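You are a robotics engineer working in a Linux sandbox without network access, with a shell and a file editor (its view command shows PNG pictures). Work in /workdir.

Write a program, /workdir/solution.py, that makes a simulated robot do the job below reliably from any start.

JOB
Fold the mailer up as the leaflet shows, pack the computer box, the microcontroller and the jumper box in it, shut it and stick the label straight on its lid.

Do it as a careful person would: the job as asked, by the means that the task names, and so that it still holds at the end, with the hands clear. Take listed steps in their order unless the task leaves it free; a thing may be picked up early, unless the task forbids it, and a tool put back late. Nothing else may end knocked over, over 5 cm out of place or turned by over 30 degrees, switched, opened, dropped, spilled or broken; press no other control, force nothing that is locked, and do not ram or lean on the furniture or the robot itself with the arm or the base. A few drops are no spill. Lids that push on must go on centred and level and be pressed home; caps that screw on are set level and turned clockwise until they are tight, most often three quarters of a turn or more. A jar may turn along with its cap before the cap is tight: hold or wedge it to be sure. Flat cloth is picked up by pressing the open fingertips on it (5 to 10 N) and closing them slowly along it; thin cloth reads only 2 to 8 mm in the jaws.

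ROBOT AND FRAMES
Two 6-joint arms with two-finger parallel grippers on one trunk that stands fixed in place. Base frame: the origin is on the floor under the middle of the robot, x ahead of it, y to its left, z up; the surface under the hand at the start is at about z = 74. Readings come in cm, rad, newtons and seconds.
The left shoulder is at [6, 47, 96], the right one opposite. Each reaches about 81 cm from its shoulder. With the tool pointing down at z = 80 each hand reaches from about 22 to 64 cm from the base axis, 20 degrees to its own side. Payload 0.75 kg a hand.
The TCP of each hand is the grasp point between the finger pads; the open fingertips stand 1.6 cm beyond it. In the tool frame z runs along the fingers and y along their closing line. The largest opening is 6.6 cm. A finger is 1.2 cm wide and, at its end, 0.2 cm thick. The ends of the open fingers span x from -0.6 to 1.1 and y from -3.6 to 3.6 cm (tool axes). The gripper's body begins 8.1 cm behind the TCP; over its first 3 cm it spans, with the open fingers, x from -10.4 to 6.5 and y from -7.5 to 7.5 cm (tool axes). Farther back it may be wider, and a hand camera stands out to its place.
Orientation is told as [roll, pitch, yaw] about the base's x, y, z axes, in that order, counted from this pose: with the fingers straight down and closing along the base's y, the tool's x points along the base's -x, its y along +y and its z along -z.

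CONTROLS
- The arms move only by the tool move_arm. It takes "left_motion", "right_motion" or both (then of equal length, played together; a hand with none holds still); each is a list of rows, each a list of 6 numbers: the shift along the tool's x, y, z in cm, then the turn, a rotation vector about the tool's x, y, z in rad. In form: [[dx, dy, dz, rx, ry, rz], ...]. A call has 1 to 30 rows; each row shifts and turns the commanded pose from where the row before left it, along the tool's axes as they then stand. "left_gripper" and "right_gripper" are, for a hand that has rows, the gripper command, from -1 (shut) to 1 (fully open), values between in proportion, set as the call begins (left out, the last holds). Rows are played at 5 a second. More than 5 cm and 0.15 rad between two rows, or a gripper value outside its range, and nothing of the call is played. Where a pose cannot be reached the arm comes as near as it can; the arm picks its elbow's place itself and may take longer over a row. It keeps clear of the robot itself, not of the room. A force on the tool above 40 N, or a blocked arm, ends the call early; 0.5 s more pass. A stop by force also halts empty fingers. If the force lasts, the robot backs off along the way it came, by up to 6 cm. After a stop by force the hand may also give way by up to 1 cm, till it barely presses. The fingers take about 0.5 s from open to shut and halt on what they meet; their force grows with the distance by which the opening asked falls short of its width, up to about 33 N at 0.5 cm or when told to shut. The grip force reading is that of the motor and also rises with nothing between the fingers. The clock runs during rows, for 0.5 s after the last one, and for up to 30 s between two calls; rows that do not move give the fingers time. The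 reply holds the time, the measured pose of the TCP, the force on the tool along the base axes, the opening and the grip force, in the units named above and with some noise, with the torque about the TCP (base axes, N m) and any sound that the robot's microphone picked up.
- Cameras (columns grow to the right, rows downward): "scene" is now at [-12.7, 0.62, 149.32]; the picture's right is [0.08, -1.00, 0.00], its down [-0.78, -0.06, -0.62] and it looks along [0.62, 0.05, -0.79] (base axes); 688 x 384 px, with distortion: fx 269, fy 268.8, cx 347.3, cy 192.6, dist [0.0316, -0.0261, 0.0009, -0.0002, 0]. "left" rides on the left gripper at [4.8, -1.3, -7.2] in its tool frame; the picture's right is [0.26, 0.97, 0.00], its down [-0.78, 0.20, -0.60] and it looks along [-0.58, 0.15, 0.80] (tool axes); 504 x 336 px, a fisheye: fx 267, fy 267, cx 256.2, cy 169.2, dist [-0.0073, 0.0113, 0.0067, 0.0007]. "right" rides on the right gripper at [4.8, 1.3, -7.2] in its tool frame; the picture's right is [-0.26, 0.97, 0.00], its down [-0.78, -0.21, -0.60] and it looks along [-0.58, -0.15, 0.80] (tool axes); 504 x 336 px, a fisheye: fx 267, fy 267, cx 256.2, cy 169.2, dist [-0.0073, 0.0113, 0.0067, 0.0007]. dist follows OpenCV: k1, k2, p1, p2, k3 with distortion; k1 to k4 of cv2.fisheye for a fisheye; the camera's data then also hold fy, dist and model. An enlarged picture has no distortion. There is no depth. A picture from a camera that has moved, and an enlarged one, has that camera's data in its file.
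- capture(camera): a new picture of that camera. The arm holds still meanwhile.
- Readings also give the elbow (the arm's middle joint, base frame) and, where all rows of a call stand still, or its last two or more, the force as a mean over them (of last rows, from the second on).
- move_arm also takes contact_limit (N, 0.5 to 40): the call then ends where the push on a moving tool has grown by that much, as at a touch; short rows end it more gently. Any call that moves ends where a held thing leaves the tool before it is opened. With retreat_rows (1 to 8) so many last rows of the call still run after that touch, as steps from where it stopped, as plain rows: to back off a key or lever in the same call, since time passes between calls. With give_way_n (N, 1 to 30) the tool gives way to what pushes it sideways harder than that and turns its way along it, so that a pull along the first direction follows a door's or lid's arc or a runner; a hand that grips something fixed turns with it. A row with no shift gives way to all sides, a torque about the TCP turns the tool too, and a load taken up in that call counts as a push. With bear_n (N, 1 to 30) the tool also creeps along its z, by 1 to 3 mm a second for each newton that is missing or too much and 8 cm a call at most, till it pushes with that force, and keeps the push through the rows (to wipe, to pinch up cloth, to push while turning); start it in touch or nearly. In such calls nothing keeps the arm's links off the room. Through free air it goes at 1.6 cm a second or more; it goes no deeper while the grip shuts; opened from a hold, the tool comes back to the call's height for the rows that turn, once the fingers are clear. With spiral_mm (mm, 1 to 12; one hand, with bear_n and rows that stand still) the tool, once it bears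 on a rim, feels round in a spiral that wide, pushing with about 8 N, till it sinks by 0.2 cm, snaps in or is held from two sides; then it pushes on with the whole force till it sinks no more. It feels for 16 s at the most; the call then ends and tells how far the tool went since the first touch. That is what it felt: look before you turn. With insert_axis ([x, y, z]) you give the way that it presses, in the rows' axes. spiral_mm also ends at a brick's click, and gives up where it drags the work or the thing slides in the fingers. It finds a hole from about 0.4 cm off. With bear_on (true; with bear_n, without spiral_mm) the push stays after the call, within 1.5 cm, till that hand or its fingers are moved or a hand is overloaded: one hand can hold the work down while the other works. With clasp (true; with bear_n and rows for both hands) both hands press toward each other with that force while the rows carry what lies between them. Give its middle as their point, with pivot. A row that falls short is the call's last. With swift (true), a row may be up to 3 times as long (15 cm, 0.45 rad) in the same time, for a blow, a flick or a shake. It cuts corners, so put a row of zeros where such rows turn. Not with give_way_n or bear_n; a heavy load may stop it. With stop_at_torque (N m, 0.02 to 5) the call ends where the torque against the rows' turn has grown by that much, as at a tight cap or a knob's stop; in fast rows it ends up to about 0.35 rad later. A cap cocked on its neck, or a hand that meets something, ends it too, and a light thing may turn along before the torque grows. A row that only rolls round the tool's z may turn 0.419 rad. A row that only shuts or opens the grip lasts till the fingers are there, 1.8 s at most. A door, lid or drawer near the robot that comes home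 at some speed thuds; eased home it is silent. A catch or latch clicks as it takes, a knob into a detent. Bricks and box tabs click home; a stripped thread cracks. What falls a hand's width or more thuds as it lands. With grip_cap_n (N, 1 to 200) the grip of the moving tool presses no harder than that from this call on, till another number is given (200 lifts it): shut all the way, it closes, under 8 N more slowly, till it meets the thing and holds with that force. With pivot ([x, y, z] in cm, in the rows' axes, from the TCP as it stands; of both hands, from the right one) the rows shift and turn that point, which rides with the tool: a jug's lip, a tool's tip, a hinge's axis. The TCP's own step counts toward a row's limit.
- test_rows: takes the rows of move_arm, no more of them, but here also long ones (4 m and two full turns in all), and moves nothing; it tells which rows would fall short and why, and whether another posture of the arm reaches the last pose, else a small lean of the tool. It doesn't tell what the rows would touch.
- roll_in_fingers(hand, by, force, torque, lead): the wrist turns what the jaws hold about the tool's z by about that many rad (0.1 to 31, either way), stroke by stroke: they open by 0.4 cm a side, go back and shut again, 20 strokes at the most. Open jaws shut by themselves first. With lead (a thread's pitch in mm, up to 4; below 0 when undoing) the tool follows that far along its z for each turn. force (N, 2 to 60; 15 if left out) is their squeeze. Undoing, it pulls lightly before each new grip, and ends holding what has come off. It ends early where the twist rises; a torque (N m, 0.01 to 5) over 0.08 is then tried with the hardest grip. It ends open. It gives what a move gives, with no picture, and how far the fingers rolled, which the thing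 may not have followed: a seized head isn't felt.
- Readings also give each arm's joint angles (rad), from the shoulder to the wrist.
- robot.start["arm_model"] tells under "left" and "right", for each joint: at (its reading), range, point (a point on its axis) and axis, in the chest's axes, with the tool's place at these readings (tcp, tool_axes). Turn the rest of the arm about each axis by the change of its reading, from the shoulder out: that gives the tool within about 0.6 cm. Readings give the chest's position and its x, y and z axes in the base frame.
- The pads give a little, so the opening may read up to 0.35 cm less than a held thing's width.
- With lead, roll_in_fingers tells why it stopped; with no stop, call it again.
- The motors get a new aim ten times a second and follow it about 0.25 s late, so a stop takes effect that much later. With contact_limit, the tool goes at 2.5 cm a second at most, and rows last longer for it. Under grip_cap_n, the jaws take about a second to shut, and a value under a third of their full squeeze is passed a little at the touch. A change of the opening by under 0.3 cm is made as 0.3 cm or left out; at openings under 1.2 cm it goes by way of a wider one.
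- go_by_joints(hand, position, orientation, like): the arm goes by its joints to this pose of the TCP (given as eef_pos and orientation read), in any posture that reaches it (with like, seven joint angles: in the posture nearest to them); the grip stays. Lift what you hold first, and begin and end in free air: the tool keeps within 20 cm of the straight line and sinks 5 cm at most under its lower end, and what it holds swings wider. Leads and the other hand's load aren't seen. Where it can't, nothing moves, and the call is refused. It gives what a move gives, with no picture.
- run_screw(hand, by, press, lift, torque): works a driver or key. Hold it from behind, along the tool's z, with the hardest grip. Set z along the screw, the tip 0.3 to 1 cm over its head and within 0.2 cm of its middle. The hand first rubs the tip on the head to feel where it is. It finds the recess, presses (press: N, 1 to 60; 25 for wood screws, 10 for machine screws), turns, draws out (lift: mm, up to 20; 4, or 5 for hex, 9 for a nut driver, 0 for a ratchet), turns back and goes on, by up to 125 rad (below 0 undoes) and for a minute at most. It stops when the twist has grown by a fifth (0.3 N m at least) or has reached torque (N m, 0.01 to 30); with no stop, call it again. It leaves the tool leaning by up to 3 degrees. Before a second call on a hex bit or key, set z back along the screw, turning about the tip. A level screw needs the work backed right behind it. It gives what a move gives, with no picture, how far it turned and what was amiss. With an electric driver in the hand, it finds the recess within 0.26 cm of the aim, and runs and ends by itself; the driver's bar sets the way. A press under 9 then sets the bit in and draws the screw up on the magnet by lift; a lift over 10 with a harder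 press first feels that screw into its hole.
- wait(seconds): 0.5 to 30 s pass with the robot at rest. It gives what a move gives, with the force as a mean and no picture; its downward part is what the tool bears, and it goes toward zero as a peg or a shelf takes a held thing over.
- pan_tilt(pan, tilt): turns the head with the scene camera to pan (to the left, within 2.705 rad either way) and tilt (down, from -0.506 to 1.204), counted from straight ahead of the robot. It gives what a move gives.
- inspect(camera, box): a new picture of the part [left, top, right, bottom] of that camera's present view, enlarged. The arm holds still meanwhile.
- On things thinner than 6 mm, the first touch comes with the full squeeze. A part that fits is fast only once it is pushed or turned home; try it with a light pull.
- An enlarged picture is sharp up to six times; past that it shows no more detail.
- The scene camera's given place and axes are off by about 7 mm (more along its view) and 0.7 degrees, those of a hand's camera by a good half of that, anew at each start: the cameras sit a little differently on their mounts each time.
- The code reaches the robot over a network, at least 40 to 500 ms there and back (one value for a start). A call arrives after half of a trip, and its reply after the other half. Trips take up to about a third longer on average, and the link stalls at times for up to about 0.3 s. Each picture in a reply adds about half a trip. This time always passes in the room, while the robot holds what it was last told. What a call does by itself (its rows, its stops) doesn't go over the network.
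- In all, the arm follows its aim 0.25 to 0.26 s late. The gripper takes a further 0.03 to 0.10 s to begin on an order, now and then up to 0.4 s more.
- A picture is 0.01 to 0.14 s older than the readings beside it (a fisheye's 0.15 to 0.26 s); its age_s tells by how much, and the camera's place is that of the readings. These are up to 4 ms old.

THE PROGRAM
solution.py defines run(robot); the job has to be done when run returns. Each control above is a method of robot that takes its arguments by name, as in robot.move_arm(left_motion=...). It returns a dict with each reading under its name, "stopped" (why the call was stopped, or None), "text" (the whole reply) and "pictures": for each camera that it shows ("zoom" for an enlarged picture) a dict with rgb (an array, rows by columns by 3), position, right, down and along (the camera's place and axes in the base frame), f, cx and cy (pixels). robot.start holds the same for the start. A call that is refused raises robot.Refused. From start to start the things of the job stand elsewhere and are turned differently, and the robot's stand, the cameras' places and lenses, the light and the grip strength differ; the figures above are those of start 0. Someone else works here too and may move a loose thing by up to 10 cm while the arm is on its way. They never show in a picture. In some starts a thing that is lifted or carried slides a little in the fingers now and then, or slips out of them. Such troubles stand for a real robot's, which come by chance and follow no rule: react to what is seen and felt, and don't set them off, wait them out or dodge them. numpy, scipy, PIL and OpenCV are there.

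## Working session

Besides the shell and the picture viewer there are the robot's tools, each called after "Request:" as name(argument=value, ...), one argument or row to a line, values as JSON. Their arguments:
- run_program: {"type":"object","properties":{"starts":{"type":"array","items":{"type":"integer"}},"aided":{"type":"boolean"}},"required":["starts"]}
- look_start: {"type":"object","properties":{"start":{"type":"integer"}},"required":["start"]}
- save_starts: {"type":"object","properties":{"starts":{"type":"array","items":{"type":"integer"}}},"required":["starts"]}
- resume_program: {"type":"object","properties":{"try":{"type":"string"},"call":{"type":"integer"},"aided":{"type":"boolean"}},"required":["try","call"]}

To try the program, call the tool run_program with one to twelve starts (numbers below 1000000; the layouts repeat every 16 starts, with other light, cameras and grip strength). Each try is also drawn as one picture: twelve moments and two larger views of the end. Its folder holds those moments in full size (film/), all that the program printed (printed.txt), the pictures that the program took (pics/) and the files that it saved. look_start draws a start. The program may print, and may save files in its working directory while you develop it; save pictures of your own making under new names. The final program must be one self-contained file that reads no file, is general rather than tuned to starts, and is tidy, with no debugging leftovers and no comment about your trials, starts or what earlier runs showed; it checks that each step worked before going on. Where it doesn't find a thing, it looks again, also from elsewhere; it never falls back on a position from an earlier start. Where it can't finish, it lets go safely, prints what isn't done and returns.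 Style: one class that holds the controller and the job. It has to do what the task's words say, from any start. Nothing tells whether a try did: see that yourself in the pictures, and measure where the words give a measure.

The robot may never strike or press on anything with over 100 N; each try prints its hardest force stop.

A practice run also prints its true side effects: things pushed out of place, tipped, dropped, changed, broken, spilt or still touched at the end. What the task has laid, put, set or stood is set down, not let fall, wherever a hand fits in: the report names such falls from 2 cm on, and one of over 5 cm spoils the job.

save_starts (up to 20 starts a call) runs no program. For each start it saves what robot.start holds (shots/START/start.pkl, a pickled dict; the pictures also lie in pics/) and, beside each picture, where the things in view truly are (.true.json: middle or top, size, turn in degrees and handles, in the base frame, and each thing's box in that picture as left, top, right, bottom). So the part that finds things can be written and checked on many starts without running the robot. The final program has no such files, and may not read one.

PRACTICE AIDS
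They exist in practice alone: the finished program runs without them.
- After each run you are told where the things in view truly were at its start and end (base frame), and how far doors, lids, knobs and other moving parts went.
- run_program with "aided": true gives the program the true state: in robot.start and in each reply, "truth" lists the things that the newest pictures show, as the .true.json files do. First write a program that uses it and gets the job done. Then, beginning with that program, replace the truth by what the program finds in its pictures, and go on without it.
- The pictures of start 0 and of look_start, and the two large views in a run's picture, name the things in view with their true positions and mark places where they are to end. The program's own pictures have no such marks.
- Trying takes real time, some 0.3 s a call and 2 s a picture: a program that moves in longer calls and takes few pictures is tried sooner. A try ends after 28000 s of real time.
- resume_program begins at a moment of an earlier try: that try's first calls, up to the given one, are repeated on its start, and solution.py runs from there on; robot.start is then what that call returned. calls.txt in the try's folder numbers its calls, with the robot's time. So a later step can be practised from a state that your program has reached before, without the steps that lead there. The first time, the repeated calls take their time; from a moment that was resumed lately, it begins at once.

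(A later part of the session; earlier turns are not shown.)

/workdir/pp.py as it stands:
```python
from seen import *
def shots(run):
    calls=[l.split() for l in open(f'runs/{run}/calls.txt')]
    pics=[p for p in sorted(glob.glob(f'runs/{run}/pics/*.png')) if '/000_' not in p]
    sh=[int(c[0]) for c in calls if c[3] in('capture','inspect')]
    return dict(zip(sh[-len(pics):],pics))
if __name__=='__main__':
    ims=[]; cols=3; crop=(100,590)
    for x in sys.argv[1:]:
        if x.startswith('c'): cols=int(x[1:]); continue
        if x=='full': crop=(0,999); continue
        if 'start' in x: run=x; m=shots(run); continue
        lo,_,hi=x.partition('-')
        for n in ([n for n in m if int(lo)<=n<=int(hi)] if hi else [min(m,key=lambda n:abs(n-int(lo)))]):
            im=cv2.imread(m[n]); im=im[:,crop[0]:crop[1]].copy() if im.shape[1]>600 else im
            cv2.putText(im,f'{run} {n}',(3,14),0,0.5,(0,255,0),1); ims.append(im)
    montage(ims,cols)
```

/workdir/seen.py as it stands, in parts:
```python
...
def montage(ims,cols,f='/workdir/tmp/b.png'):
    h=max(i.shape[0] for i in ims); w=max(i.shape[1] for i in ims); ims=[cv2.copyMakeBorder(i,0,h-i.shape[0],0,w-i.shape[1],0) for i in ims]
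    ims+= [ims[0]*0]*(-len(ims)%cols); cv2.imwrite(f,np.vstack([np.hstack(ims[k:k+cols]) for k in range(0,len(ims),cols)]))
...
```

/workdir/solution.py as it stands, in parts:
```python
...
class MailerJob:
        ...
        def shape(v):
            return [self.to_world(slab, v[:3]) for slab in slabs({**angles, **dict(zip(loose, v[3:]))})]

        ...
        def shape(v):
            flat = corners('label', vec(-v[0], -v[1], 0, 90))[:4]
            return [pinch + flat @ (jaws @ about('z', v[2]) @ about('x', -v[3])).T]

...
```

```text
truly, at the start (base frame, cm): mailer middle [34.5, -0.2, 74.1], turned -94.0 degrees; computer box middle [49.2, 21.7, 74.8], turned -86.0 degrees; mailer inside top [34.9, -0.3, 74.3], turned -94.0 degrees; microcontroller middle [29.3, -25.9, 74.8], turned 1.0 degrees; jumper box middle [62.7, 24.2, 74.8], turned -38.0 degrees; label middle [47.9, -23.2, 81.6], turned -80.0 degrees; mailer left wall top middle [35.7, 15.2, 74.1], turned to 0.0 degrees (shut 90.0, open 0.0); mailer left outer wall middle [35.4, 11.7, 74.1], turned to -0.0 degrees (shut 90.0, open 0.0); mailer left inner wall middle [35.9, 18.6, 74.1], turned to 0.0 degrees (shut 90.0, open 0.0); mailer left back ear middle [44.0, 10.1, 74.1], turned to 0.0 degrees (shut 90.0, open 0.0); mailer left front ear middle [26.7, 11.4, 74.1], turned to -0.0 degrees (shut 90.0, open 0.0); mailer left lid wing middle [52.7, 8.4, 74.1], turned to 0.0 degrees (shut 90.0, open 0.0); mailer back wall middle [43.3, -0.9, 74.1], turned to -0.0 degrees (shut 90.0, open 0.0); mailer front wall middle [25.8, 0.4, 74.1], turned to 0.0 degrees (shut 90.0, open 0.0); mailer lid middle [51.9, -1.6, 74.1], turned to -0.0 degrees (shut 90.0, open 0.0); white frame sheet middle [38.5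, 37.0, 75.4], turned -92.0 degrees
truly, at the end (base frame, cm): mailer middle [34.2, 3.6, 74.1], turned -96.0 degrees; label middle [33.8, 1.7, 80.4], turned -95.0 degrees; white frame sheet middle [38.5, 37.0, 75.4], turned -92.0 degrees; red thumb nut middle [42.5, -42.8, 79.3], turned -90.0 degrees; sheet rest middle [44.0, 37.0, 74.6], turned -90.0 degrees; mailer left wall top middle [35.1, 12.1, 80.4], turned to 91.6 degrees (shut 90.0, open 0.0); brass thumb nut middle [33.5, 49.2, 75.4], turned 90.0 degrees; mailer left front ear middle [32.0, 12.5, 77.2], turned to 89.5 degrees (shut 90.0, open 0.0); mailer left outer wall middle [35.2, 12.5, 77.3], turned to 89.6 degrees (shut 90.0, open 0.0); brown spacer sheet middle [49.5, 37.0, 75.4], turned -91.0 degrees; mailer left inner wall middle [35.1, 11.7, 77.3], turned to 87.7 degrees (shut 90.0, open 0.0); mailer left lid wing middle [35.1, 11.1, 77.9], turned to 95.7 degrees (shut 90.0, open 0.0); mailer right wall top middle [33.3, -4.8, 80.5], turned to 89.0 degrees (shut 90.0, open 0.0); scorched cell middle [52.0, -35.0, 75.9], turned -90.0 degrees; battery case lid middle [42.5, -49.0, 79.7], turned -90.0 degrees; label feeder middle [53.9, -22.2, 77.7], turned -80.0 degrees
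truly, parts that move: mailer left wall top turns from 90 (shut) to 0 (open) degrees: 0 at the start, -0.2 to 99.9 on the way, 91.6 at the end; mailer left outer wall turns from 90 (shut) to 0 (open) degrees: -0 at the start, -0 to 90.5 on the way, 89.6 at the end; mailer left inner wall turns from 90 (shut) to 0 (open) degrees: 0 at the start, 0 to 109.8 on the way, 87.7 at the end; mailer left back ear turns from 90 (shut) to 0 (open) degrees: 0 at the start, -26.9 to 141.2 on the way, 89.5 at the end; mailer left front ear turns from 90 (shut) to 0 (open) degrees: -0 at the start, -26.6 to 159.7 on the way, 89.5 at the end; mailer left lid wing turns from 90 (shut) to 0 (open) degrees: 0 at the start, 0 to 160.9 on the way, 95.7 at the end; mailer back wall turns from 90 (shut) to 0 (open) degrees: -0 at the start, -0 to 106.9 on the way, 90.9 at the end; mailer front wall turns from 90 (shut) to 0 (open) degrees: 0 at the start, 0 to 110.4 on the way, 89.5 at the end
The job is done.

start 100: the program ran to its end; ended at 1221 s after 546 calls; force stops 0; side effects: none; picture: runs/090_start100/film.png
truly, at the start (base frame, cm): mailer middle [28.7, 8.8, 74.1], turned -102.0 degrees; computer box middle [45.1, 25.6, 74.8], turned -96.0 degrees; mailer inside top [29.1, 8.7, 74.3], turned -102.0 degrees; microcontroller middle [36.0, -11.7, 74.8], turned -26.0 degrees; jumper box middle [57.1, 28.2, 74.8], turned -155.0 degrees; label middle [42.7, -17.6, 81.6], turned -83.0 degrees; brown spacer sheet middle [44.5, 42.0, 75.4], turned -91.0 degrees; mailer left inner wall middle [32.6, 27.3, 74.1], turned to 0.0 degrees (shut 90.0, open 0.0); mailer right outer wall middle [26.2, -2.9, 74.1], turned to -0.0 degrees (shut 90.0, open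 0.0); sheet rest middle [39.0, 42.0, 74.6], turned -90.0 degrees; mailer right wall top middle [25.5, -6.3, 74.1], turned to 0.0 degrees (shut 90.0, open 0.0); white frame sheet middle [33.5, 42.0, 75.4], turned -92.0 degrees; mailer right inner wall middle [24.8, -9.7, 74.1], turned to 0.0 degrees (shut 90.0, open 0.0); mailer left wall top middle [31.9, 24.0, 74.1], turned to 0.0 degrees (shut 90.0, open 0.0); mailer right back ear middle [34.9, -3.7, 74.1], turned to 0.0 degrees (shut 90.0, open 0.0); mailer left back ear middle [39.4, 17.8, 74.1], turned to 0.0 degrees (shut 90.0, open 0.0)
truly, at the end (base frame, cm): mailer middle [33.4, 9.5, 74.1], turned -98.0 degrees; label middle [33.3, 7.7, 80.4], turned -99.0 degrees; white frame sheet middle [33.5, 42.0, 75.4], turned -92.0 degrees; red thumb nut middle [37.5, -37.8, 79.3], turned -90.0 degrees; sheet rest middle [39.0, 42.0, 74.6], turned -90.0 degrees; mailer left wall top middle [34.6, 18.0, 80.5], turned to 88.1 degrees (shut 90.0, open 0.0); brown spacer sheet middle [44.5, 42.0, 75.4], turned -91.0 degrees; mailer left front ear middle [31.4, 18.4, 77.2], turned to 89.5 degrees (shut 90.0, open 0.0); mailer left outer wall middle [34.6, 18.3, 77.3], turned to 89.6 degrees (shut 90.0, open 0.0); scorched cell middle [47.0, -30.1, 75.9], turned -90.0 degrees; mailer left inner wall middle [34.5, 17.6, 77.4], turned to 91.3 degrees (shut 90.0, open 0.0); mailer left lid wing middle [34.6, 17.0, 77.9], turned to 92.3 degrees (shut 90.0, open 0.0); battery case lid middle [37.5, -44.0, 79.7], turned -90.0 degrees; label feeder middle [48.7, -16.8, 77.7], turned -83.0 degrees; battery case middle [37.5, -44.0, 77.2], turned -90.0 degrees; brass thumb nut middle [28.5, 54.2, 75.4], turned 90.0 degrees
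truly, parts that move: mailer left inner wall turns from 90 (shut) to 0 (open) degrees: 0 at the start, 0 to 110.2 on the way, 91.3 at the end; mailer right outer wall turns from 90 (shut) to 0 (open) degrees: -0 at the start, -0 to 90.4 on the way, 89.6 at the end; mailer right wall top turns from 90 (shut) to 0 (open) degrees: 0 at the start, -0.3 to 99.4 on the way, 90.3 at the end; mailer right inner wall turns from 90 (shut) to 0 (open) degrees: 0 at the start, -0.1 to 108.2 on the way, 89 at the end; mailer left wall top turns from 90 (shut) to 0 (open) degrees: 0 at the start, -0.2 to 98.3 on the way, 88.1 at the end; mailer right back ear turns from 90 (shut) to 0 (open) degrees: 0 at the start, -21 to 153.3 on the way, 89.5 at the end; mailer left back ear turns from 90 (shut) to 0 (open) degrees: 0 at the start, -26.8 to 141.9 on the way, 89.5 at the end; mailer left outer wall turns from 90 (shut) to 0 (open) degrees: -0 at the start, -0 to 90.6 on the way, 89.6 at the end
The job is done.

start 101: the program ran to its end; ended at 1270 s after 571 calls; force stops 0; side effects: none; picture: runs/090_start101/film.png
truly, at the start (base frame, cm): mailer middle [27.0, 8.5, 74.1], turned -99.0 degrees; computer box middle [45.9, 25.5, 74.8], turned -110.0 degrees; mailer inside top [27.4, 8.5, 74.3], turned -99.0 degrees; microcontroller middle [31.9, -17.9, 74.8], turned 122.0 degrees; jumper box middle [56.3, 22.4, 74.8], turned 139.0 degrees; label middle [41.7, -18.4, 81.6], turned -89.0 degrees; mailer left back ear middle [37.3, 18.1, 74.1], turned to 0.0 degrees (shut 90.0, open 0.0); mailer left outer wall middle [28.9, 20.4, 74.1], turned to -0.0 degrees (shut 90.0, open 0.0); mailer left wall top middle [29.4, 23.8, 74.1], turned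 to 0.0 degrees (shut 90.0, open 0.0); mailer right wall top middle [24.7, -6.8, 74.1], turned to 0.0 degrees (shut 90.0, open 0.0); mailer right inner wall middle [24.2, -10.2, 74.1], turned to 0.0 degrees (shut 90.0, open 0.0); mailer left inner wall middle [29.9, 27.2, 74.1], turned to 0.0 degrees (shut 90.0, open 0.0); mailer right outer wall middle [25.2, -3.3, 74.1], turned to -0.0 degrees (shut 90.0, open 0.0); mailer right back ear middle [33.9, -3.7, 74.1], turned to 0.0 degrees (shut 90.0, open 0.0); mailer left lid wing middle [45.8, 15.8, 74.1], turned to 0.0 degrees (shut 90.0, open 0.0); mailer back wall middle [35.8, 7.2, 74.1], turned to -0.0 degrees (shut 90.0, open 0.0)
truly, at the end (base frame, cm): mailer middle [33.6, 8.6, 74.1], turned -96.0 degrees; label middle [33.7, 6.4, 80.5], turned -97.0 degrees; white frame sheet middle [33.5, 42.0, 75.4], turned -92.0 degrees; red thumb nut middle [37.5, -37.8, 79.3], turned -90.0 degrees; sheet rest middle [39.0, 42.0, 74.6], turned -90.0 degrees; mailer left wall top middle [34.5, 17.1, 80.4], turned to 92.2 degrees (shut 90.0, open 0.0); brown spacer sheet middle [44.5, 42.0, 75.4], turned -91.0 degrees; scorched cell middle [47.0, -30.1, 75.9], turned -90.0 degrees; label feeder middle [47.8, -18.2, 77.7], turned -90.0 degrees; mailer left front ear middle [31.3, 17.4, 77.2], turned to 89.5 degrees (shut 90.0, open 0.0); mailer left outer wall middle [34.5, 17.4, 77.3], turned to 89.6 degrees (shut 90.0, open 0.0); mailer left inner wall middle [34.4, 16.7, 77.3], turned to 87.2 degrees (shut 90.0, open 0.0); battery case lid middle [37.5, -44.0, 79.7], turned -90.0 degrees; mailer left lid wing middle [34.5, 16.1, 77.9], turned to 94.0 degrees (shut 90.0, open 0.0); battery case middle [37.5, -44.0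, 77.2], turned -90.0 degrees; brass thumb nut middle [28.5, 54.2, 75.4], turned 90.0 degrees
truly, parts that move: mailer left back ear turns from 90 (shut) to 0 (open) degrees: 0 at the start, -26.4 to 145.9 on the way, 89.5 at the end; mailer left outer wall turns from 90 (shut) to 0 (open) degrees: -0 at the start, -0 to 90.5 on the way, 89.6 at the end; mailer left wall top turns from 90 (shut) to 0 (open) degrees: 0 at the start, -0.2 to 100.5 on the way, 92.2 at the end; mailer right wall top turns from 90 (shut) to 0 (open) degrees: 0 at the start, -0.2 to 98.6 on the way, 82.1 at the end; mailer right inner wall turns from 90 (shut) to 0 (open) degrees: 0 at the start, -0.2 to 109.9 on the way, 97.2 at the end; mailer left inner wall turns from 90 (shut) to 0 (open) degrees: 0 at the start, 0 to 109.7 on the way, 87.2 at the end; mailer right outer wall turns from 90 (shut) to 0 (open) degrees: -0 at the start, -0.2 to 90.6 on the way, 89.6 at the end; mailer right back ear turns from 90 (shut) to 0 (open) degrees: 0 at the start, -22.6 to 159.8 on the way, 89.8 at the end
setback: the microcontroller is not in the hand
The job is done.

start 102: the program ran to its end; ended at 1166 s after 657 calls; force stops 4, the hardest at 47 N; side effects: none; picture: runs/090_start102/film.png
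truly, at the start (base frame, cm): mailer middle [35.8, 6.2, 74.1], turned -102.0 degrees; computer box middle [48.6, 22.7, 74.8], turned -92.0 degrees; mailer inside top [36.2, 6.1, 74.3], turned -102.0 degrees; microcontroller middle [36.8, -19.7, 74.8], turned 127.0 degrees; jumper box middle [58.8, 24.8, 74.8], turned -96.0 degrees; label middle [48.1, -22.2, 81.6], turned -84.0 degrees; mailer right wall top middle [32.5, -8.9, 74.1], turned to 0.0 degrees (shut 90.0, open 0.0); mailer right inner wall middle [31.8, -12.3, 74.1], turned to 0.0 degrees (shut 90.0, open 0.0); mailer right outer wall middle [33.3, -5.5, 74.1], turned to -0.0 degrees (shut 90.0, open 0.0); mailer right back ear middle [41.9, -6.4, 74.1], turned to 0.0 degrees (shut 90.0, open 0.0); mailer right front ear middle [25.0, -2.7, 74.1], turned to -0.0 degrees (shut 90.0, open 0.0); mailer back wall middle [44.4, 4.3, 74.1], turned to -0.0 degrees (shut 90.0, open 0.0); mailer right lid wing middle [50.8, -7.3, 74.1], turned to 0.0 degrees (shut 90.0, open 0.0); mailer front wall middle [27.2, 8.1, 74.1], turned to 0.0 degrees (shut 90.0, open 0.0); mailer left outer wall middle [38.3, 17.9, 74.1], turned to -0.0 degrees (shut 90.0, open 0.0); mailer left wall top middle [39.1, 21.3, 74.1], turned to 0.0 degrees (shut 90.0, open 0.0)
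truly, at the end (base frame, cm): mailer middle [32.7, 4.7, 74.1], turned -100.0 degrees; computer box middle [52.8, 22.9, 74.8], turned -91.0 degrees; mailer inside top [33.1, 4.7, 74.3], turned -100.0 degrees; microcontroller middle [40.3, -25.9, 74.8], turned 127.0 degrees; jumper box middle [60.7, 25.2, 74.8], turned -97.0 degrees; label middle [48.1, -22.2, 81.6], turned -84.0 degrees; white frame sheet middle [38.5, 37.0, 75.4], turned -92.0 degrees; mailer right inner wall middle [30.2, -9.4, 79.1], turned to 49.7 degrees (shut 90.0, open 0.0); mailer left lid wing middle [39.9, 13.6, 86.0], turned to 8.3 degrees (shut 90.0, open 0.0); sheet rest middle [44.0, 37.0, 74.6], turned -90.0 degrees; mailer right lid wing middle [36.8, -6.2, 86.0], turned to -0.5 degrees (shut 90.0, open 0.0); red thumb nut middle [42.5, -42.8, 79.3], turned -90.0 degrees; brass thumb nut middle [33.5, 49.2, 75.4], turned 90.0 degrees; mailer left wall top middle [34.2, 13.1, 80.5], turned to 87.0 degrees (shut 90.0, open 0.0); mailer right wall top middle [30.1, -10.2, 75.9], turned to 45.7 degrees (shut 90.0, open 0.0); mailer left front ear middle [31.0, 13.7, 77.2], turned to 89.5 degrees (shut 90.0, open 0.0)
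truly, parts that move: mailer right wall top turns from 90 (shut) to 0 (open) degrees: 0 at the start, -0.8 to 99 on the way, 45.7 at the end; mailer right inner wall turns from 90 (shut) to 0 (open) degrees: 0 at the start, 0 to 107 on the way, 49.7 at the end; mailer right outer wall turns from 90 (shut) to 0 (open) degrees: -0 at the start, -0.1 to 90.7 on the way, 12.5 at the end; mailer right back ear turns from 90 (shut) to 0 (open) degrees: 0 at the start, -19.6 to 146.5 on the way, 76.8 at the end; mailer right front ear turns from 90 (shut) to 0 (open) degrees: -0 at the start, -23.6 to 160.5 on the way, 69.2 at the end; mailer back wall turns from 90 (shut) to 0 (open) degrees: -0 at the start, -0.1 to 108.7 on the way, 89.4 at the end; mailer right lid wing turns from 90 (shut) to 0 (open) degrees: 0 at the start, -7.1 to 0.1 on the way, -0.5 at the end; mailer front wall turns from 90 (shut) to 0 (open) degrees: 0 at the start, 0 to 111.2 on the way, 88 at the end
setback: the tabs of a side did not stay in their slots
setback: the tabs of a side did not stay in their slots
setback: the tabs of a side did not stay in their slots
setback: the tabs of a side did not stay in their slots
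Not done: locking the side on the right; packing the computer box; packing the microcontroller; packing the jumper box; folding the left wing; folding the right wing; shutting the lid; sticking the label on

start 103: the program ran to its end; ended at 1084 s after 514 calls; force stops 0; side effects: none; picture: runs/090_start103/film.png
truly, at the start (base frame, cm): mailer middle [30.6, 3.9, 74.1], turned -78.0 degrees; computer box middle [43.1, 26.5, 74.8], turned -76.0 degrees; mailer inside top [31.0, 4.0, 74.3], turned -78.0 degrees; microcontroller middle [32.8, -21.9, 74.8], turned 1.0 degrees; jumper box middle [54.9, 25.4, 74.8], turned -138.0 degrees; label middle [39.8, -16.7, 81.6], turned -95.0 degrees; mailer left back ear middle [36.8, 16.4, 74.1], turned to 0.0 degrees (shut 90.0, open 0.0); mailer left outer wall middle [28.1, 15.6, 74.1], turned to -0.0 degrees (shut 90.0, open 0.0); mailer left wall top middle [27.4, 19.0, 74.1], turned to 0.0 degrees (shut 90.0, open 0.0); mailer left inner wall middle [26.7, 22.4, 74.1], turned to 0.0 degrees (shut 90.0, open 0.0); mailer back wall middle [39.3, 5.7, 74.1], turned to -0.0 degrees (shut 90.0, open 0.0); mailer left front ear middle [19.9, 12.8, 74.1], turned to -0.0 degrees (shut 90.0, open 0.0); mailer left lid wing middle [45.6, 17.3, 74.1], turned to 0.0 degrees (shut 90.0, open 0.0); label feeder middle [45.9, -17.2, 77.7], turned -95.0 degrees; mailer right inner wall middle [34.6, -14.6, 74.1], turned to 0.0 degrees (shut 90.0, open 0.0); mailer right wall top middle [33.9, -11.3, 74.1], turned to 0.0 degrees (shut 90.0, open 0.0)
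truly, at the end (base frame, cm): mailer middle [33.1, 10.2, 74.1], turned -97.0 degrees; label middle [32.9, 8.5, 80.4], turned -97.0 degrees; white frame sheet middle [33.5, 42.0, 75.4], turned -92.0 degrees; red thumb nut middle [37.5, -37.8, 79.3], turned -90.0 degrees; mailer left wall top middle [34.2, 18.7, 80.4], turned to 91.9 degrees (shut 90.0, open 0.0); sheet rest middle [39.0, 42.0, 74.6], turned -90.0 degrees; label feeder middle [45.9, -17.2, 77.7], turned -95.0 degrees; mailer left front ear middle [31.0, 19.1, 77.2], turned to 89.5 degrees (shut 90.0, open 0.0); mailer left outer wall middle [34.2, 19.0, 77.3], turned to 89.6 degrees (shut 90.0, open 0.0); brown spacer sheet middle [44.5, 42.0, 75.4], turned -91.0 degrees; mailer left inner wall middle [34.1, 18.3, 77.3], turned to 87.4 degrees (shut 90.0, open 0.0); mailer left lid wing middle [34.2, 17.7, 77.9], turned to 93.9 degrees (shut 90.0, open 0.0); scorched cell middle [47.0, -30.1, 75.9], turned -90.0 degrees; battery case lid middle [37.5, -44.0, 79.7], turned -90.0 degrees; battery case middle [37.5, -44.0, 77.2], turned -90.0 degrees; brass thumb nut middle [28.5, 54.2, 75.4], turned 90.0 degrees
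truly, parts that move: mailer left back ear turns from 90 (shut) to 0 (open) degrees: 0 at the start, -27 to 146.9 on the way, 89.5 at the end; mailer left outer wall turns from 90 (shut) to 0 (open) degrees: -0 at the start, -0 to 92.2 on the way, 89.6 at the end; mailer left wall top turns from 90 (shut) to 0 (open) degrees: 0 at the start, -0.2 to 99.4 on the way, 91.9 at the end; mailer left inner wall turns from 90 (shut) to 0 (open) degrees: 0 at the start, 0 to 110.5 on the way, 87.4 at the end; mailer back wall turns from 90 (shut) to 0 (open) degrees: -0 at the start, -0 to 108.3 on the way, 90.9 at the end; mailer left front ear turns from 90 (shut) to 0 (open) degrees: -0 at the start, -26.8 to 161.2 on the way, 89.5 at the end; mailer left lid wing turns from 90 (shut) to 0 (open) degrees: 0 at the start, 0 to 157.9 on the way, 93.9 at the end; mailer right inner wall turns from 90 (shut) to 0 (open) degrees: 0 at the start, -0.1 to 110.8 on the way, 91.3 at the end
The job is done.

start 104: the program ran to its end; ended at 1295 s after 566 calls; force stops 1, the hardest at 44 N; side effects: none; picture: runs/090_start104/film.png
truly, at the start (base frame, cm): mailer middle [32.7, -8.4, 74.1], turned -82.0 degrees; computer box middle [47.9, 13.7, 74.8], turned -77.0 degrees; mailer inside top [33.1, -8.3, 74.3], turned -82.0 degrees; microcontroller middle [25.2, -29.3, 74.8], turned 91.0 degrees; jumper box middle [61.5, 22.4, 74.8], turned -94.0 degrees; label middle [41.1, -27.3, 81.6], turned -85.0 degrees; mailer right outer wall middle [34.4, -20.3, 74.1], turned to -0.0 degrees (shut 90.0, open 0.0); mailer right front ear middle [25.6, -20.5, 74.1], turned to -0.0 degrees (shut 90.0, open 0.0); mailer left wall top middle [30.5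, 6.9, 74.1], turned to 0.0 degrees (shut 90.0, open 0.0); mailer left inner wall middle [30.1, 10.3, 74.1], turned to 0.0 degrees (shut 90.0, open 0.0); mailer right wall top middle [34.9, -23.7, 74.1], turned to 0.0 degrees (shut 90.0, open 0.0); mailer left outer wall middle [31.0, 3.5, 74.1], turned to -0.0 degrees (shut 90.0, open 0.0); mailer front wall middle [24.0, -9.6, 74.1], turned to 0.0 degrees (shut 90.0, open 0.0); mailer right inner wall middle [35.3, -27.1, 74.1], turned to 0.0 degrees (shut 90.0, open 0.0); mailer left front ear middle [22.6, 1.3, 74.1], turned to -0.0 degrees (shut 90.0, open 0.0); mailer right back ear middle [42.8, -18.1, 74.1], turned to 0.0 degrees (shut 90.0, open 0.0)
truly, at the end (base frame, cm): mailer middle [35.8, -1.4, 74.1], turned -97.0 degrees; label middle [35.5, -3.1, 80.4], turned -97.0 degrees; white frame sheet middle [33.5, 32.0, 75.4], turned -92.0 degrees; sheet rest middle [39.0, 32.0, 74.6], turned -90.0 degrees; brown spacer sheet middle [44.5, 32.0, 75.4], turned -91.0 degrees; label feeder middle [47.1, -26.8, 77.7], turned -85.0 degrees; red thumb nut middle [37.5, -47.8, 79.3], turned -90.0 degrees; brass thumb nut middle [28.5, 44.2, 75.4], turned 90.0 degrees; mailer right wall top middle [34.7, -9.9, 80.5], turned to 80.6 degrees (shut 90.0, open 0.0); mailer right outer wall middle [34.6, -10.2, 77.3], turned to 89.6 degrees (shut 90.0, open 0.0); mailer left wall top middle [36.9, 7.0, 80.5], turned to 82.6 degrees (shut 90.0, open 0.0); brass thumb nut middle [28.5, 48.4, 75.4], turned 90.0 degrees; mailer right inner wall middle [34.7, -9.5, 77.5], turned to 98.7 degrees (shut 90.0, open 0.0); mailer right front ear middle [31.5, -9.4, 77.2], turned to 89.6 degrees (shut 90.0, open 0.0); mailer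 right lid wing middle [34.9, -8.8, 77.9], turned to 97.8 degrees (shut 90.0, open 0.0); cell middle [47.0, -45.1, 75.9], turned -90.0 degrees
truly, parts that move: mailer right outer wall turns from 90 (shut) to 0 (open) degrees: -0 at the start, -1.2 to 90.4 on the way, 89.6 at the end; mailer right front ear turns from 90 (shut) to 0 (open) degrees: -0 at the start, -21.5 to 157.1 on the way, 89.6 at the end; mailer left wall top turns from 90 (shut) to 0 (open) degrees: 0 at the start, -0.2 to 98.4 on the way, 82.6 at the end; mailer left inner wall turns from 90 (shut) to 0 (open) degrees: 0 at the start, 0 to 110.3 on the way, 96.7 at the end; mailer right wall top turns from 90 (shut) to 0 (open) degrees: 0 at the start, -0.5 to 99.1 on the way, 80.6 at the end; mailer left outer wall turns from 90 (shut) to 0 (open) degrees: -0 at the start, -0 to 90.7 on the way, 89.6 at the end; mailer front wall turns from 90 (shut) to 0 (open) degrees: 0 at the start, 0 to 110.2 on the way, 89.4 at the end; mailer right inner wall turns from 90 (shut) to 0 (open) degrees: 0 at the start, -0.4 to 110.2 on the way, 98.7 at the end
setback: the computer box is not in the hand
setback: the fingers did not get round the jumper box
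The job is done.

start 105: the program ran to its end; ended at 1126 s after 539 calls; force stops 0; side effects: none; picture: runs/090_start105/film.png
truly, at the start (base frame, cm): mailer middle [32.7, 7.8, 74.1], turned -99.0 degrees; computer box middle [52.4, 25.5, 74.8], turned -31.0 degrees; mailer inside top [33.1, 7.7, 74.3], turned -99.0 degrees; microcontroller middle [42.0, -11.6, 74.8], turned -8.0 degrees; jumper box middle [65.5, 31.0, 74.8], turned -8.0 degrees; label middle [47.4, -18.0, 81.6], turned -85.0 degrees; mailer left wall top middle [35.0, 23.1, 74.1], turned to 0.0 degrees (shut 90.0, open 0.0); mailer left outer wall middle [34.4, 19.7, 74.1], turned to -0.0 degrees (shut 90.0, open 0.0); mailer left inner wall middle [35.5, 26.5, 74.1], turned to 0.0 degrees (shut 90.0, open 0.0); mailer right wall top middle [30.4, -7.5, 74.1], turned to 0.0 degrees (shut 90.0, open 0.0); mailer right outer wall middle [30.9, -4.1, 74.1], turned to -0.0 degrees (shut 90.0, open 0.0); mailer right back ear middle [39.6, -4.3, 74.1], turned to 0.0 degrees (shut 90.0, open 0.0); mailer right inner wall middle [29.9, -10.9, 74.1], turned to 0.0 degrees (shut 90.0, open 0.0); mailer left front ear middle [25.7, 20.0, 74.1], turned to -0.0 degrees (shut 90.0, open 0.0); mailer left back ear middle [42.9, 17.4, 74.1], turned to 0.0 degrees (shut 90.0, open 0.0); mailer right front ear middle [22.5, -1.8, 74.1], turned to -0.0 degrees (shut 90.0, open 0.0)
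truly, at the end (base frame, cm): mailer middle [34.5, 9.1, 74.1], turned -98.0 degrees; label middle [34.3, 6.9, 80.4], turned -99.0 degrees; white frame sheet middle [38.5, 42.0, 75.4], turned -92.0 degrees; red thumb nut middle [42.5, -37.8, 79.3], turned -90.0 degrees; mailer left wall top middle [35.6, 17.5, 80.4], turned to 92.9 degrees (shut 90.0, open 0.0); sheet rest middle [44.0, 42.0, 74.6], turned -90.0 degrees; mailer left front ear middle [32.5, 18.0, 77.2], turned to 89.5 degrees (shut 90.0, open 0.0); mailer left outer wall middle [35.6, 17.9, 77.3], turned to 89.6 degrees (shut 90.0, open 0.0); mailer left inner wall middle [35.6, 17.2, 77.3], turned to 86.5 degrees (shut 90.0, open 0.0); mailer left lid wing middle [35.6, 16.6, 77.9], turned to 93.3 degrees (shut 90.0, open 0.0); battery case lid middle [42.5, -44.0, 79.7], turned -90.0 degrees; brown spacer sheet middle [49.5, 42.0, 75.4], turned -91.0 degrees; brass thumb nut middle [33.5, 54.2, 75.4], turned 90.0 degrees; scorched cell middle [52.0, -30.0, 75.9], turned -90.0 degrees; battery case middle [42.5, -44.0, 77.2], turned -90.0 degrees; label feeder middle [53.5, -17.5, 77.7], turned -85.0 degrees
truly, parts that move: mailer left wall top turns from 90 (shut) to 0 (open) degrees: 0 at the start, -0.1 to 99.8 on the way, 92.9 at the end; mailer left outer wall turns from 90 (shut) to 0 (open) degrees: -0 at the start, -0 to 90.5 on the way, 89.6 at the end; mailer left inner wall turns from 90 (shut) to 0 (open) degrees: 0 at the start, 0 to 109.7 on the way, 86.5 at the end; mailer right wall top turns from 90 (shut) to 0 (open) degrees: 0 at the start, -0.3 to 99 on the way, 86 at the end; mailer right outer wall turns from 90 (shut) to 0 (open) degrees: -0 at the start, -2.6 to 90.4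 on the way, 89.6 at the end; mailer right back ear turns from 90 (shut) to 0 (open) degrees: 0 at the start, -19.9 to 148.8 on the way, 89.5 at the end; mailer right inner wall turns from 90 (shut) to 0 (open) degrees: 0 at the start, 0 to 110.5 on the way, 93.3 at the end; mailer left front ear turns from 90 (shut) to 0 (open) degrees: -0 at the start, -26 to 161.9 on the way, 89.5 at the end
The job is done.

start 106: the program ran to its end; ended at 1391 s after 657 calls; force stops 3, the hardest at 43 N; side effects: none; picture: runs/090_start106/film.png
truly, at the start (base frame, cm): mailer middle [27.0, 6.2, 74.1], turned -110.0 degrees; computer box middle [59.7, 32.0, 74.8], turned -79.0 degrees; mailer inside top [27.4, 6.1, 74.3], turned -110.0 degrees; microcontroller middle [28.3, -19.5, 74.8], turned -22.0 degrees; jumper box middle [58.5, 8.5, 74.8], turned 130.0 degrees; label middle [43.7, -17.4, 81.6], turned -85.0 degrees; mailer right back ear middle [31.3, -7.1, 74.1], turned to 0.0 degrees (shut 90.0, open 0.0); mailer right outer wall middle [22.8, -5.0, 74.1], turned to -0.0 degrees (shut 90.0, open 0.0); mailer right wall top middle [21.6, -8.3, 74.1], turned to 0.0 degrees (shut 90.0, open 0.0); mailer right inner wall middle [20.4, -11.5, 74.1], turned to 0.0 degrees (shut 90.0, open 0.0); mailer left outer wall middle [31.1, 17.5, 74.1], turned to -0.0 degrees (shut 90.0, open 0.0); mailer left front ear middle [22.7, 19.6, 74.1], turned to -0.0 degrees (shut 90.0, open 0.0); mailer front wall middle [18.8, 9.3, 74.1], turned to 0.0 degrees (shut 90.0, open 0.0); mailer left wall top middle [32.3, 20.8, 74.1], turned to 0.0 degrees (shut 90.0, open 0.0); mailer right lid wing middle [39.9, -9.2, 74.1], turned to 0.0 degrees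 (shut 90.0, open 0.0); mailer back wall middle [35.3, 3.2, 74.1], turned to -0.0 degrees (shut 90.0, open 0.0)
truly, at the end (base frame, cm): mailer middle [33.4, 10.0, 74.1], turned -95.0 degrees; label middle [33.1, 8.1, 80.5], turned -96.0 degrees; white frame sheet middle [33.5, 42.0, 75.4], turned -92.0 degrees; red thumb nut middle [37.5, -37.8, 79.3], turned -90.0 degrees; sheet rest middle [39.0, 42.0, 74.6], turned -90.0 degrees; mailer left wall top middle [34.1, 18.5, 80.4], turned to 91.4 degrees (shut 90.0, open 0.0); brown spacer sheet middle [44.5, 42.0, 75.4], turned -91.0 degrees; mailer left outer wall middle [34.2, 18.9, 77.3], turned to 89.6 degrees (shut 90.0, open 0.0); mailer left front ear middle [31.0, 18.8, 77.2], turned to 89.5 degrees (shut 90.0, open 0.0); mailer left inner wall middle [34.1, 18.2, 77.3], turned to 88.0 degrees (shut 90.0, open 0.0); mailer left lid wing middle [34.2, 17.6, 77.9], turned to 93.2 degrees (shut 90.0, open 0.0); scorched cell middle [47.0, -30.1, 75.9], turned -90.0 degrees; battery case lid middle [37.5, -44.0, 79.7], turned -90.0 degrees; cell middle [47.0, -35.1, 75.9], turned -90.0 degrees; label feeder middle [49.8, -16.9, 77.7], turned -85.0 degrees; brass thumb nut middle [28.5, 54.2, 75.4], turned 90.0 degrees
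truly, parts that move: mailer right back ear turns from 90 (shut) to 0 (open) degrees: 0 at the start, -19 to 147.5 on the way, 89.5 at the end; mailer right outer wall turns from 90 (shut) to 0 (open) degrees: -0 at the start, -0.1 to 90.5 on the way, 89.6 at the end; mailer right wall top turns from 90 (shut) to 0 (open) degrees: 0 at the start, -0.2 to 100.1 on the way, 83.6 at the end; mailer right inner wall turns from 90 (shut) to 0 (open) degrees: 0 at the start, -0.1 to 110.1 on the way, 95.7 at the end; mailer left outer wall turns from 90 (shut) to 0 (open) degrees: -0 at the start, -0 to 90.5 on the way, 89.6 at the end; mailer left front ear turns from 90 (shut) to 0 (open) degrees: -0 at the start, -26.8 to 157.6 on the way, 89.5 at the end; mailer front wall turns from 90 (shut) to 0 (open) degrees: 0 at the start, 0 to 110.1 on the way, 89.4 at the end; mailer left wall top turns from 90 (shut) to 0 (open) degrees: 0 at the start, -0.1 to 99.9 on the way, 91.4 at the end
setback: the tabs of a side did not stay in their slots
The job is done.

start 107: the program ran to its end; ended at 1224 s after 569 calls; force stops 0; side effects: none; picture: runs/090_start107/film.png
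truly, at the start (base frame, cm): mailer middle [28.1, 12.4, 74.1], turned -105.0 degrees; computer box middle [45.1, 26.2, 74.8], turned -83.0 degrees; mailer inside top [28.5, 12.3, 74.3], turned -105.0 degrees; microcontroller middle [34.7, -13.8, 74.8], turned -20.0 degrees; jumper box middle [56.6, 28.3, 74.8], turned -104.0 degrees; label middle [43.3, -18.3, 81.6], turned -84.0 degrees; mailer left back ear middle [39.3, 20.8, 74.1], turned to 0.0 degrees (shut 90.0, open 0.0); mailer right wall top middle [24.2, -2.5, 74.1], turned to 0.0 degrees (shut 90.0, open 0.0); mailer left outer wall middle [31.2, 24.0, 74.1], turned to -0.0 degrees (shut 90.0, open 0.0); mailer right inner wall middle [23.3, -5.9, 74.1], turned to 0.0 degrees (shut 90.0, open 0.0); mailer right outer wall middle [25.1, 0.8, 74.1], turned to -0.0 degrees (shut 90.0, open 0.0); mailer right back ear middle [33.7, -0.4, 74.1], turned to 0.0 degrees (shut 90.0, open 0.0); mailer left wall top middle [32.1, 27.4, 74.1], turned to 0.0 degrees (shut 90.0, open 0.0); mailer left inner wall middle [33.0, 30.7, 74.1], turned to 0.0 degrees (shut 90.0, open 0.0); mailer back wall middle [36.7, 10.2, 74.1], turned to -0.0 degrees (shut 90.0, open 0.0); mailer left lid wing middle [47.6, 17.6, 74.1], turned to 0.0 degrees (shut 90.0, open 0.0)
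truly, at the end (base frame, cm): mailer middle [33.2, 8.7, 74.1], turned -94.0 degrees; label middle [33.0, 6.6, 80.4], turned -95.0 degrees; white frame sheet middle [33.5, 42.0, 75.4], turned -92.0 degrees; red thumb nut middle [37.5, -37.8, 79.3], turned -90.0 degrees; sheet rest middle [39.0, 42.0, 74.6], turned -90.0 degrees; mailer left wall top middle [33.8, 17.2, 80.4], turned to 91.6 degrees (shut 90.0, open 0.0); brown spacer sheet middle [44.5, 42.0, 75.4], turned -91.0 degrees; scorched cell middle [47.0, -30.1, 75.9], turned -90.0 degrees; mailer left outer wall middle [33.8, 17.6, 77.3], turned to 89.6 degrees (shut 90.0, open 0.0); mailer left front ear middle [30.6, 17.5, 77.2], turned to 89.5 degrees (shut 90.0, open 0.0); mailer left inner wall middle [33.8, 16.9, 77.3], turned to 87.8 degrees (shut 90.0, open 0.0); mailer left lid wing middle [33.8, 16.2, 77.9], turned to 94.9 degrees (shut 90.0, open 0.0); battery case lid middle [37.5, -44.0, 79.7], turned -90.0 degrees; label feeder middle [49.4, -17.7, 77.7], turned -84.0 degrees; cell middle [47.0, -35.1, 75.9], turned -90.0 degrees; battery case middle [37.5, -44.0, 77.2], turned -90.0 degrees
truly, parts that move: mailer left back ear turns from 90 (shut) to 0 (open) degrees: 0 at the start, -33.1 to 145.4 on the way, 89.5 at the end; mailer right wall top turns from 90 (shut) to 0 (open) degrees: 0 at the start, -0.3 to 99 on the way, 82.3 at the end; mailer left outer wall turns from 90 (shut) to 0 (open) degrees: -0 at the start, -0.1 to 90.4 on the way, 89.6 at the end; mailer right inner wall turns from 90 (shut) to 0 (open) degrees: 0 at the start, -0.1 to 109.8 on the way, 97 at the end; mailer right outer wall turns from 90 (shut) to 0 (open) degrees: -0 at the start, -0.4 to 90.5 on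 the way, 89.6 at the end; mailer right back ear turns from 90 (shut) to 0 (open) degrees: 0 at the start, -18.7 to 155.8 on the way, 89.7 at the end; mailer left wall top turns from 90 (shut) to 0 (open) degrees: 0 at the start, -0.1 to 100.5 on the way, 91.6 at the end; mailer left inner wall turns from 90 (shut) to 0 (open) degrees: 0 at the start, -0.5 to 109.3 on the way, 87.8 at the end
setback: the microcontroller is no longer where it was
The job is done.
```

```bash
cd /workdir && cp solution.py solution_090.py
ls runs/090_start96 runs/090_start96/film; cat > endv.py <<'E'
from pp import *
# per start: last picture before the wings (goods inside) and the last picture (label)
run=sys.argv[1]; ims=[]
for s in sys.argv[2:]:
    r=f'{run}_start{s}'; m=shots(r); calls=[l.split() for l in open(f'runs/{r}/calls.txt')]
    waits=[int(c[0]) for c in calls if c[3]=='wait']
    ns=sorted(m); before=[n for n in ns if n<waits[-3]-6][-1]
    for n in (before,ns[-2]):
        im=cv2.imread(m[n]); im=im[:,140:550].copy() if im.shape[1]>600 else im[:,:410].copy(); im=cv2.resize(im,None,fx=0.8,fy=0.8,interpolation=cv2.INTER_AREA)
        cv2.putText(im,f'{s} {n}',(3,14),0,0.5,(0,255,0),1); ims.append(im)
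montage(ims,6)
E
python3 endv.py 090 96 97 98 99 100 101 103 104 105 106 107
```

```text
runs/090_start96:
calls.txt
film
film.png
pics
printed.txt
solution.py

runs/090_start96/film:
00_0s.png
01_42s.png
02_93s.png
03_139s.png
04_218s.png
05_350s.png
06_550s.png
07_682s.png
08_843s.png
09_1006s.png
10_1242s.png
11_1422s.png
```

View /workdir/tmp/b.png

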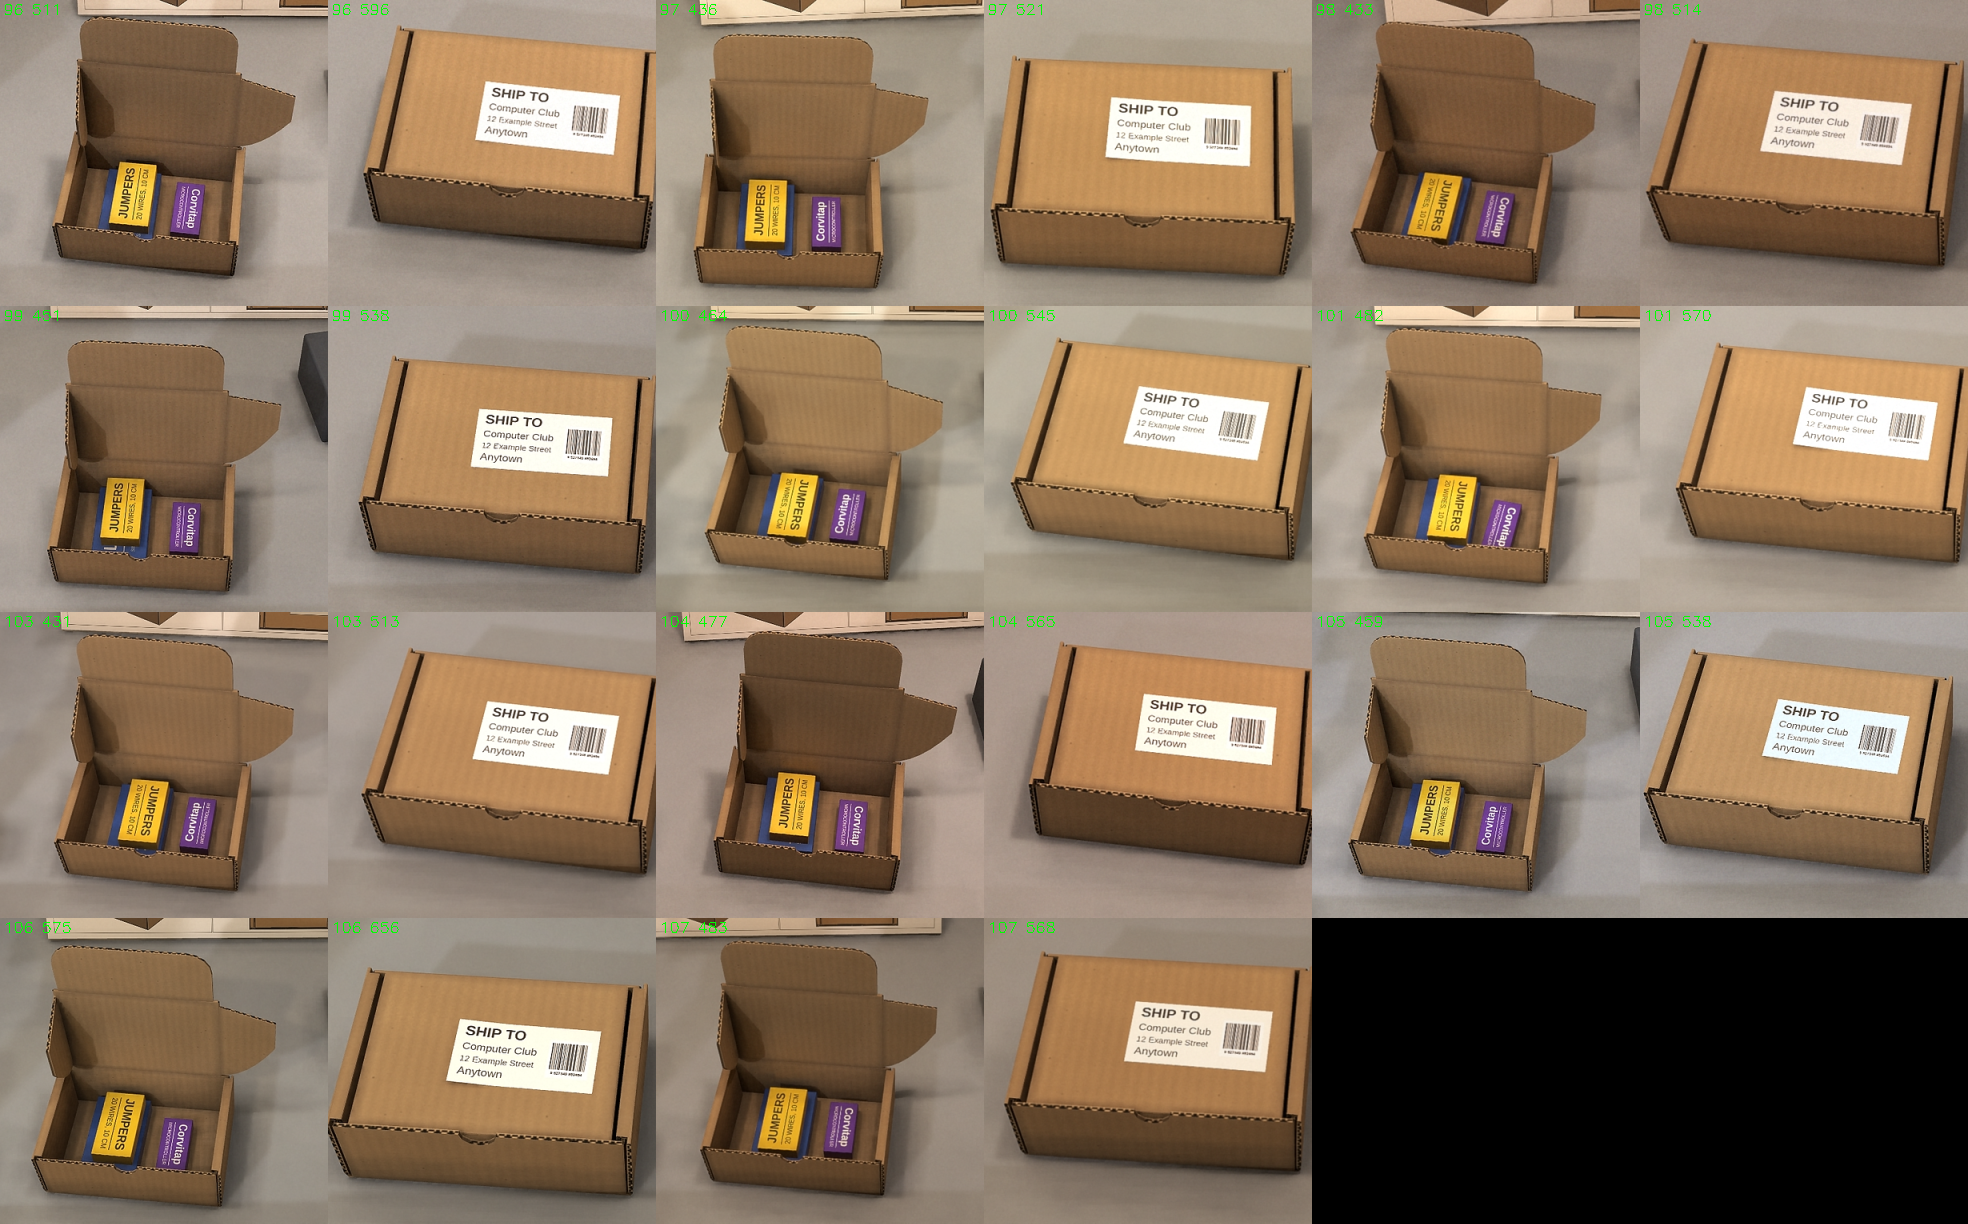

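```bash
cd /workdir && head -3 runs/090_start102/calls.txt | cut -c1-200; for s in 102 106; do echo == $s; grep -n -i -E "stop|wait|click" runs/090_start$s/calls.txt | cut -c1-170 | tail -32; done; cat runs/090_start102/printed.txt
```

```text
1 1.4 s go_by_joints
2 3.0 s go_by_joints
3 4.2 s pan_tilt
== 102
142:142 218.1 s wait
173:173 295.7 s wait
200:200 361.3 s wait
205:205 381.9 s wait
252:252 476.0 s wait
301:301 573.0 s wait
306:306 594.1 s wait
343:343 671.2 s wait
452:452 835.7 s wait
530:530 963.1 s wait
598:598 1076.3 s wait
== 106
113:113 199.5 s wait
145:145 284.1 s wait
172:172 353.6 s wait
177:177 374.7 s wait
224:224 475.2 s wait
295:295 616.2 s wait
300:300 638.1 s wait
337:337 720.0 s wait
429:429 870.6 s wait
567:567 1162.2 s wait
583:583 1208.3 s wait
600:600 1260.2 s wait
620:620 1313.2 s wait
setback: the tabs of a side did not stay in their slots
setback: the tabs of a side did not stay in their slots
setback: the tabs of a side did not stay in their slots
setback: the tabs of a side did not stay in their slots
Not done: locking the side on the right; packing the computer box; packing the microcontroller; packing the jumper box; folding the left wing; folding the right wing; shutting the lid; sticking the label on
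```

```bash
cd /workdir && python3 pp.py c4 090_start102 325-660 && sed -n '330,450p' runs/090_start102/calls.txt | awk '{printf "%s:%s:%s ",$1,$2,substr($4,1,4)}'
```

```text
330:645.8:move 331:645.9:insp 332:646.2:insp 333:650.0:move 334:651.8:move 335:653.0:move 336:654.4:move 337:657.2:move 338:658.4:move 339:661.0:move 340:662.6:move 341:663.8:move 342:665.6:move 343:671.2:wait 344:673.0:move 345:674.8:move 346:676.0:move 347:677.2:move 348:678.9:move 349:680.0:move 350:682.2:move 351:683.4:move 352:684.4:move 353:685.2:move 354:687.0:move 355:688.2:move 356:689.4:move 357:690.1:move 358:692.1:move 359:693.3:move 360:694.5:move 361:695.3:move 362:697.1:move 363:698.3:move 364:699.5:move 365:700.3:move 366:702.0:move 367:703.2:move 368:704.2:move 369:705.0:move 370:706.8:move 371:708.0:move 372:709.0:move 373:709.8:move 374:711.5:move 375:712.7:move 376:713.9:move 377:714.7:move 378:716.5:move 379:717.7:move 380:718.9:move 381:719.6:move 382:721.4:move 383:722.6:move 384:723.6:move 385:724.4:move 386:726.4:move 387:727.6:move 388:728.7:move 389:729.5:move 390:731.8:move 391:733.0:move 392:734.2:move 393:735.0:move 394:736.8:move 395:738.0:move 396:739.1:move 397:739.9:move 398:741.7:move 399:742.9:move 400:743.9:move 401:744.7:move 402:747.2:move 403:748.4:move 404:749.5:move 405:750.3:move 406:752.3:move 407:754.0:move 408:755.0:move 409:755.8:move 410:757.1:move 411:757.9:move 412:759.2:move 413:760.0:move 414:760.9:move 415:764.9:move 416:767.1:go_b 417:769.8:move 418:771.2:go_b 419:774.1:move 420:778.3:move 421:779.3:move 422:780.6:move 423:782.0:move 424:785.3:move 425:786.3:move 426:786.3:insp 427:786.6:insp 428:786.9:insp 429:788.5:move 430:789.9:move 431:791.3:move 432:792.5:move 433:792.6:insp 434:796.4:move 435:798.0:move 436:799.8:move 437:802.6:move 438:803.8:move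 439:805.0:move 440:809.8:move 441:809.9:insp 442:813.7:move 443:815.5:move 444:816.6:move 445:818.0:move 446:821.1:move 447:822.3:move 448:824.9:move 449:826.4:move 450:828.8:move 
```

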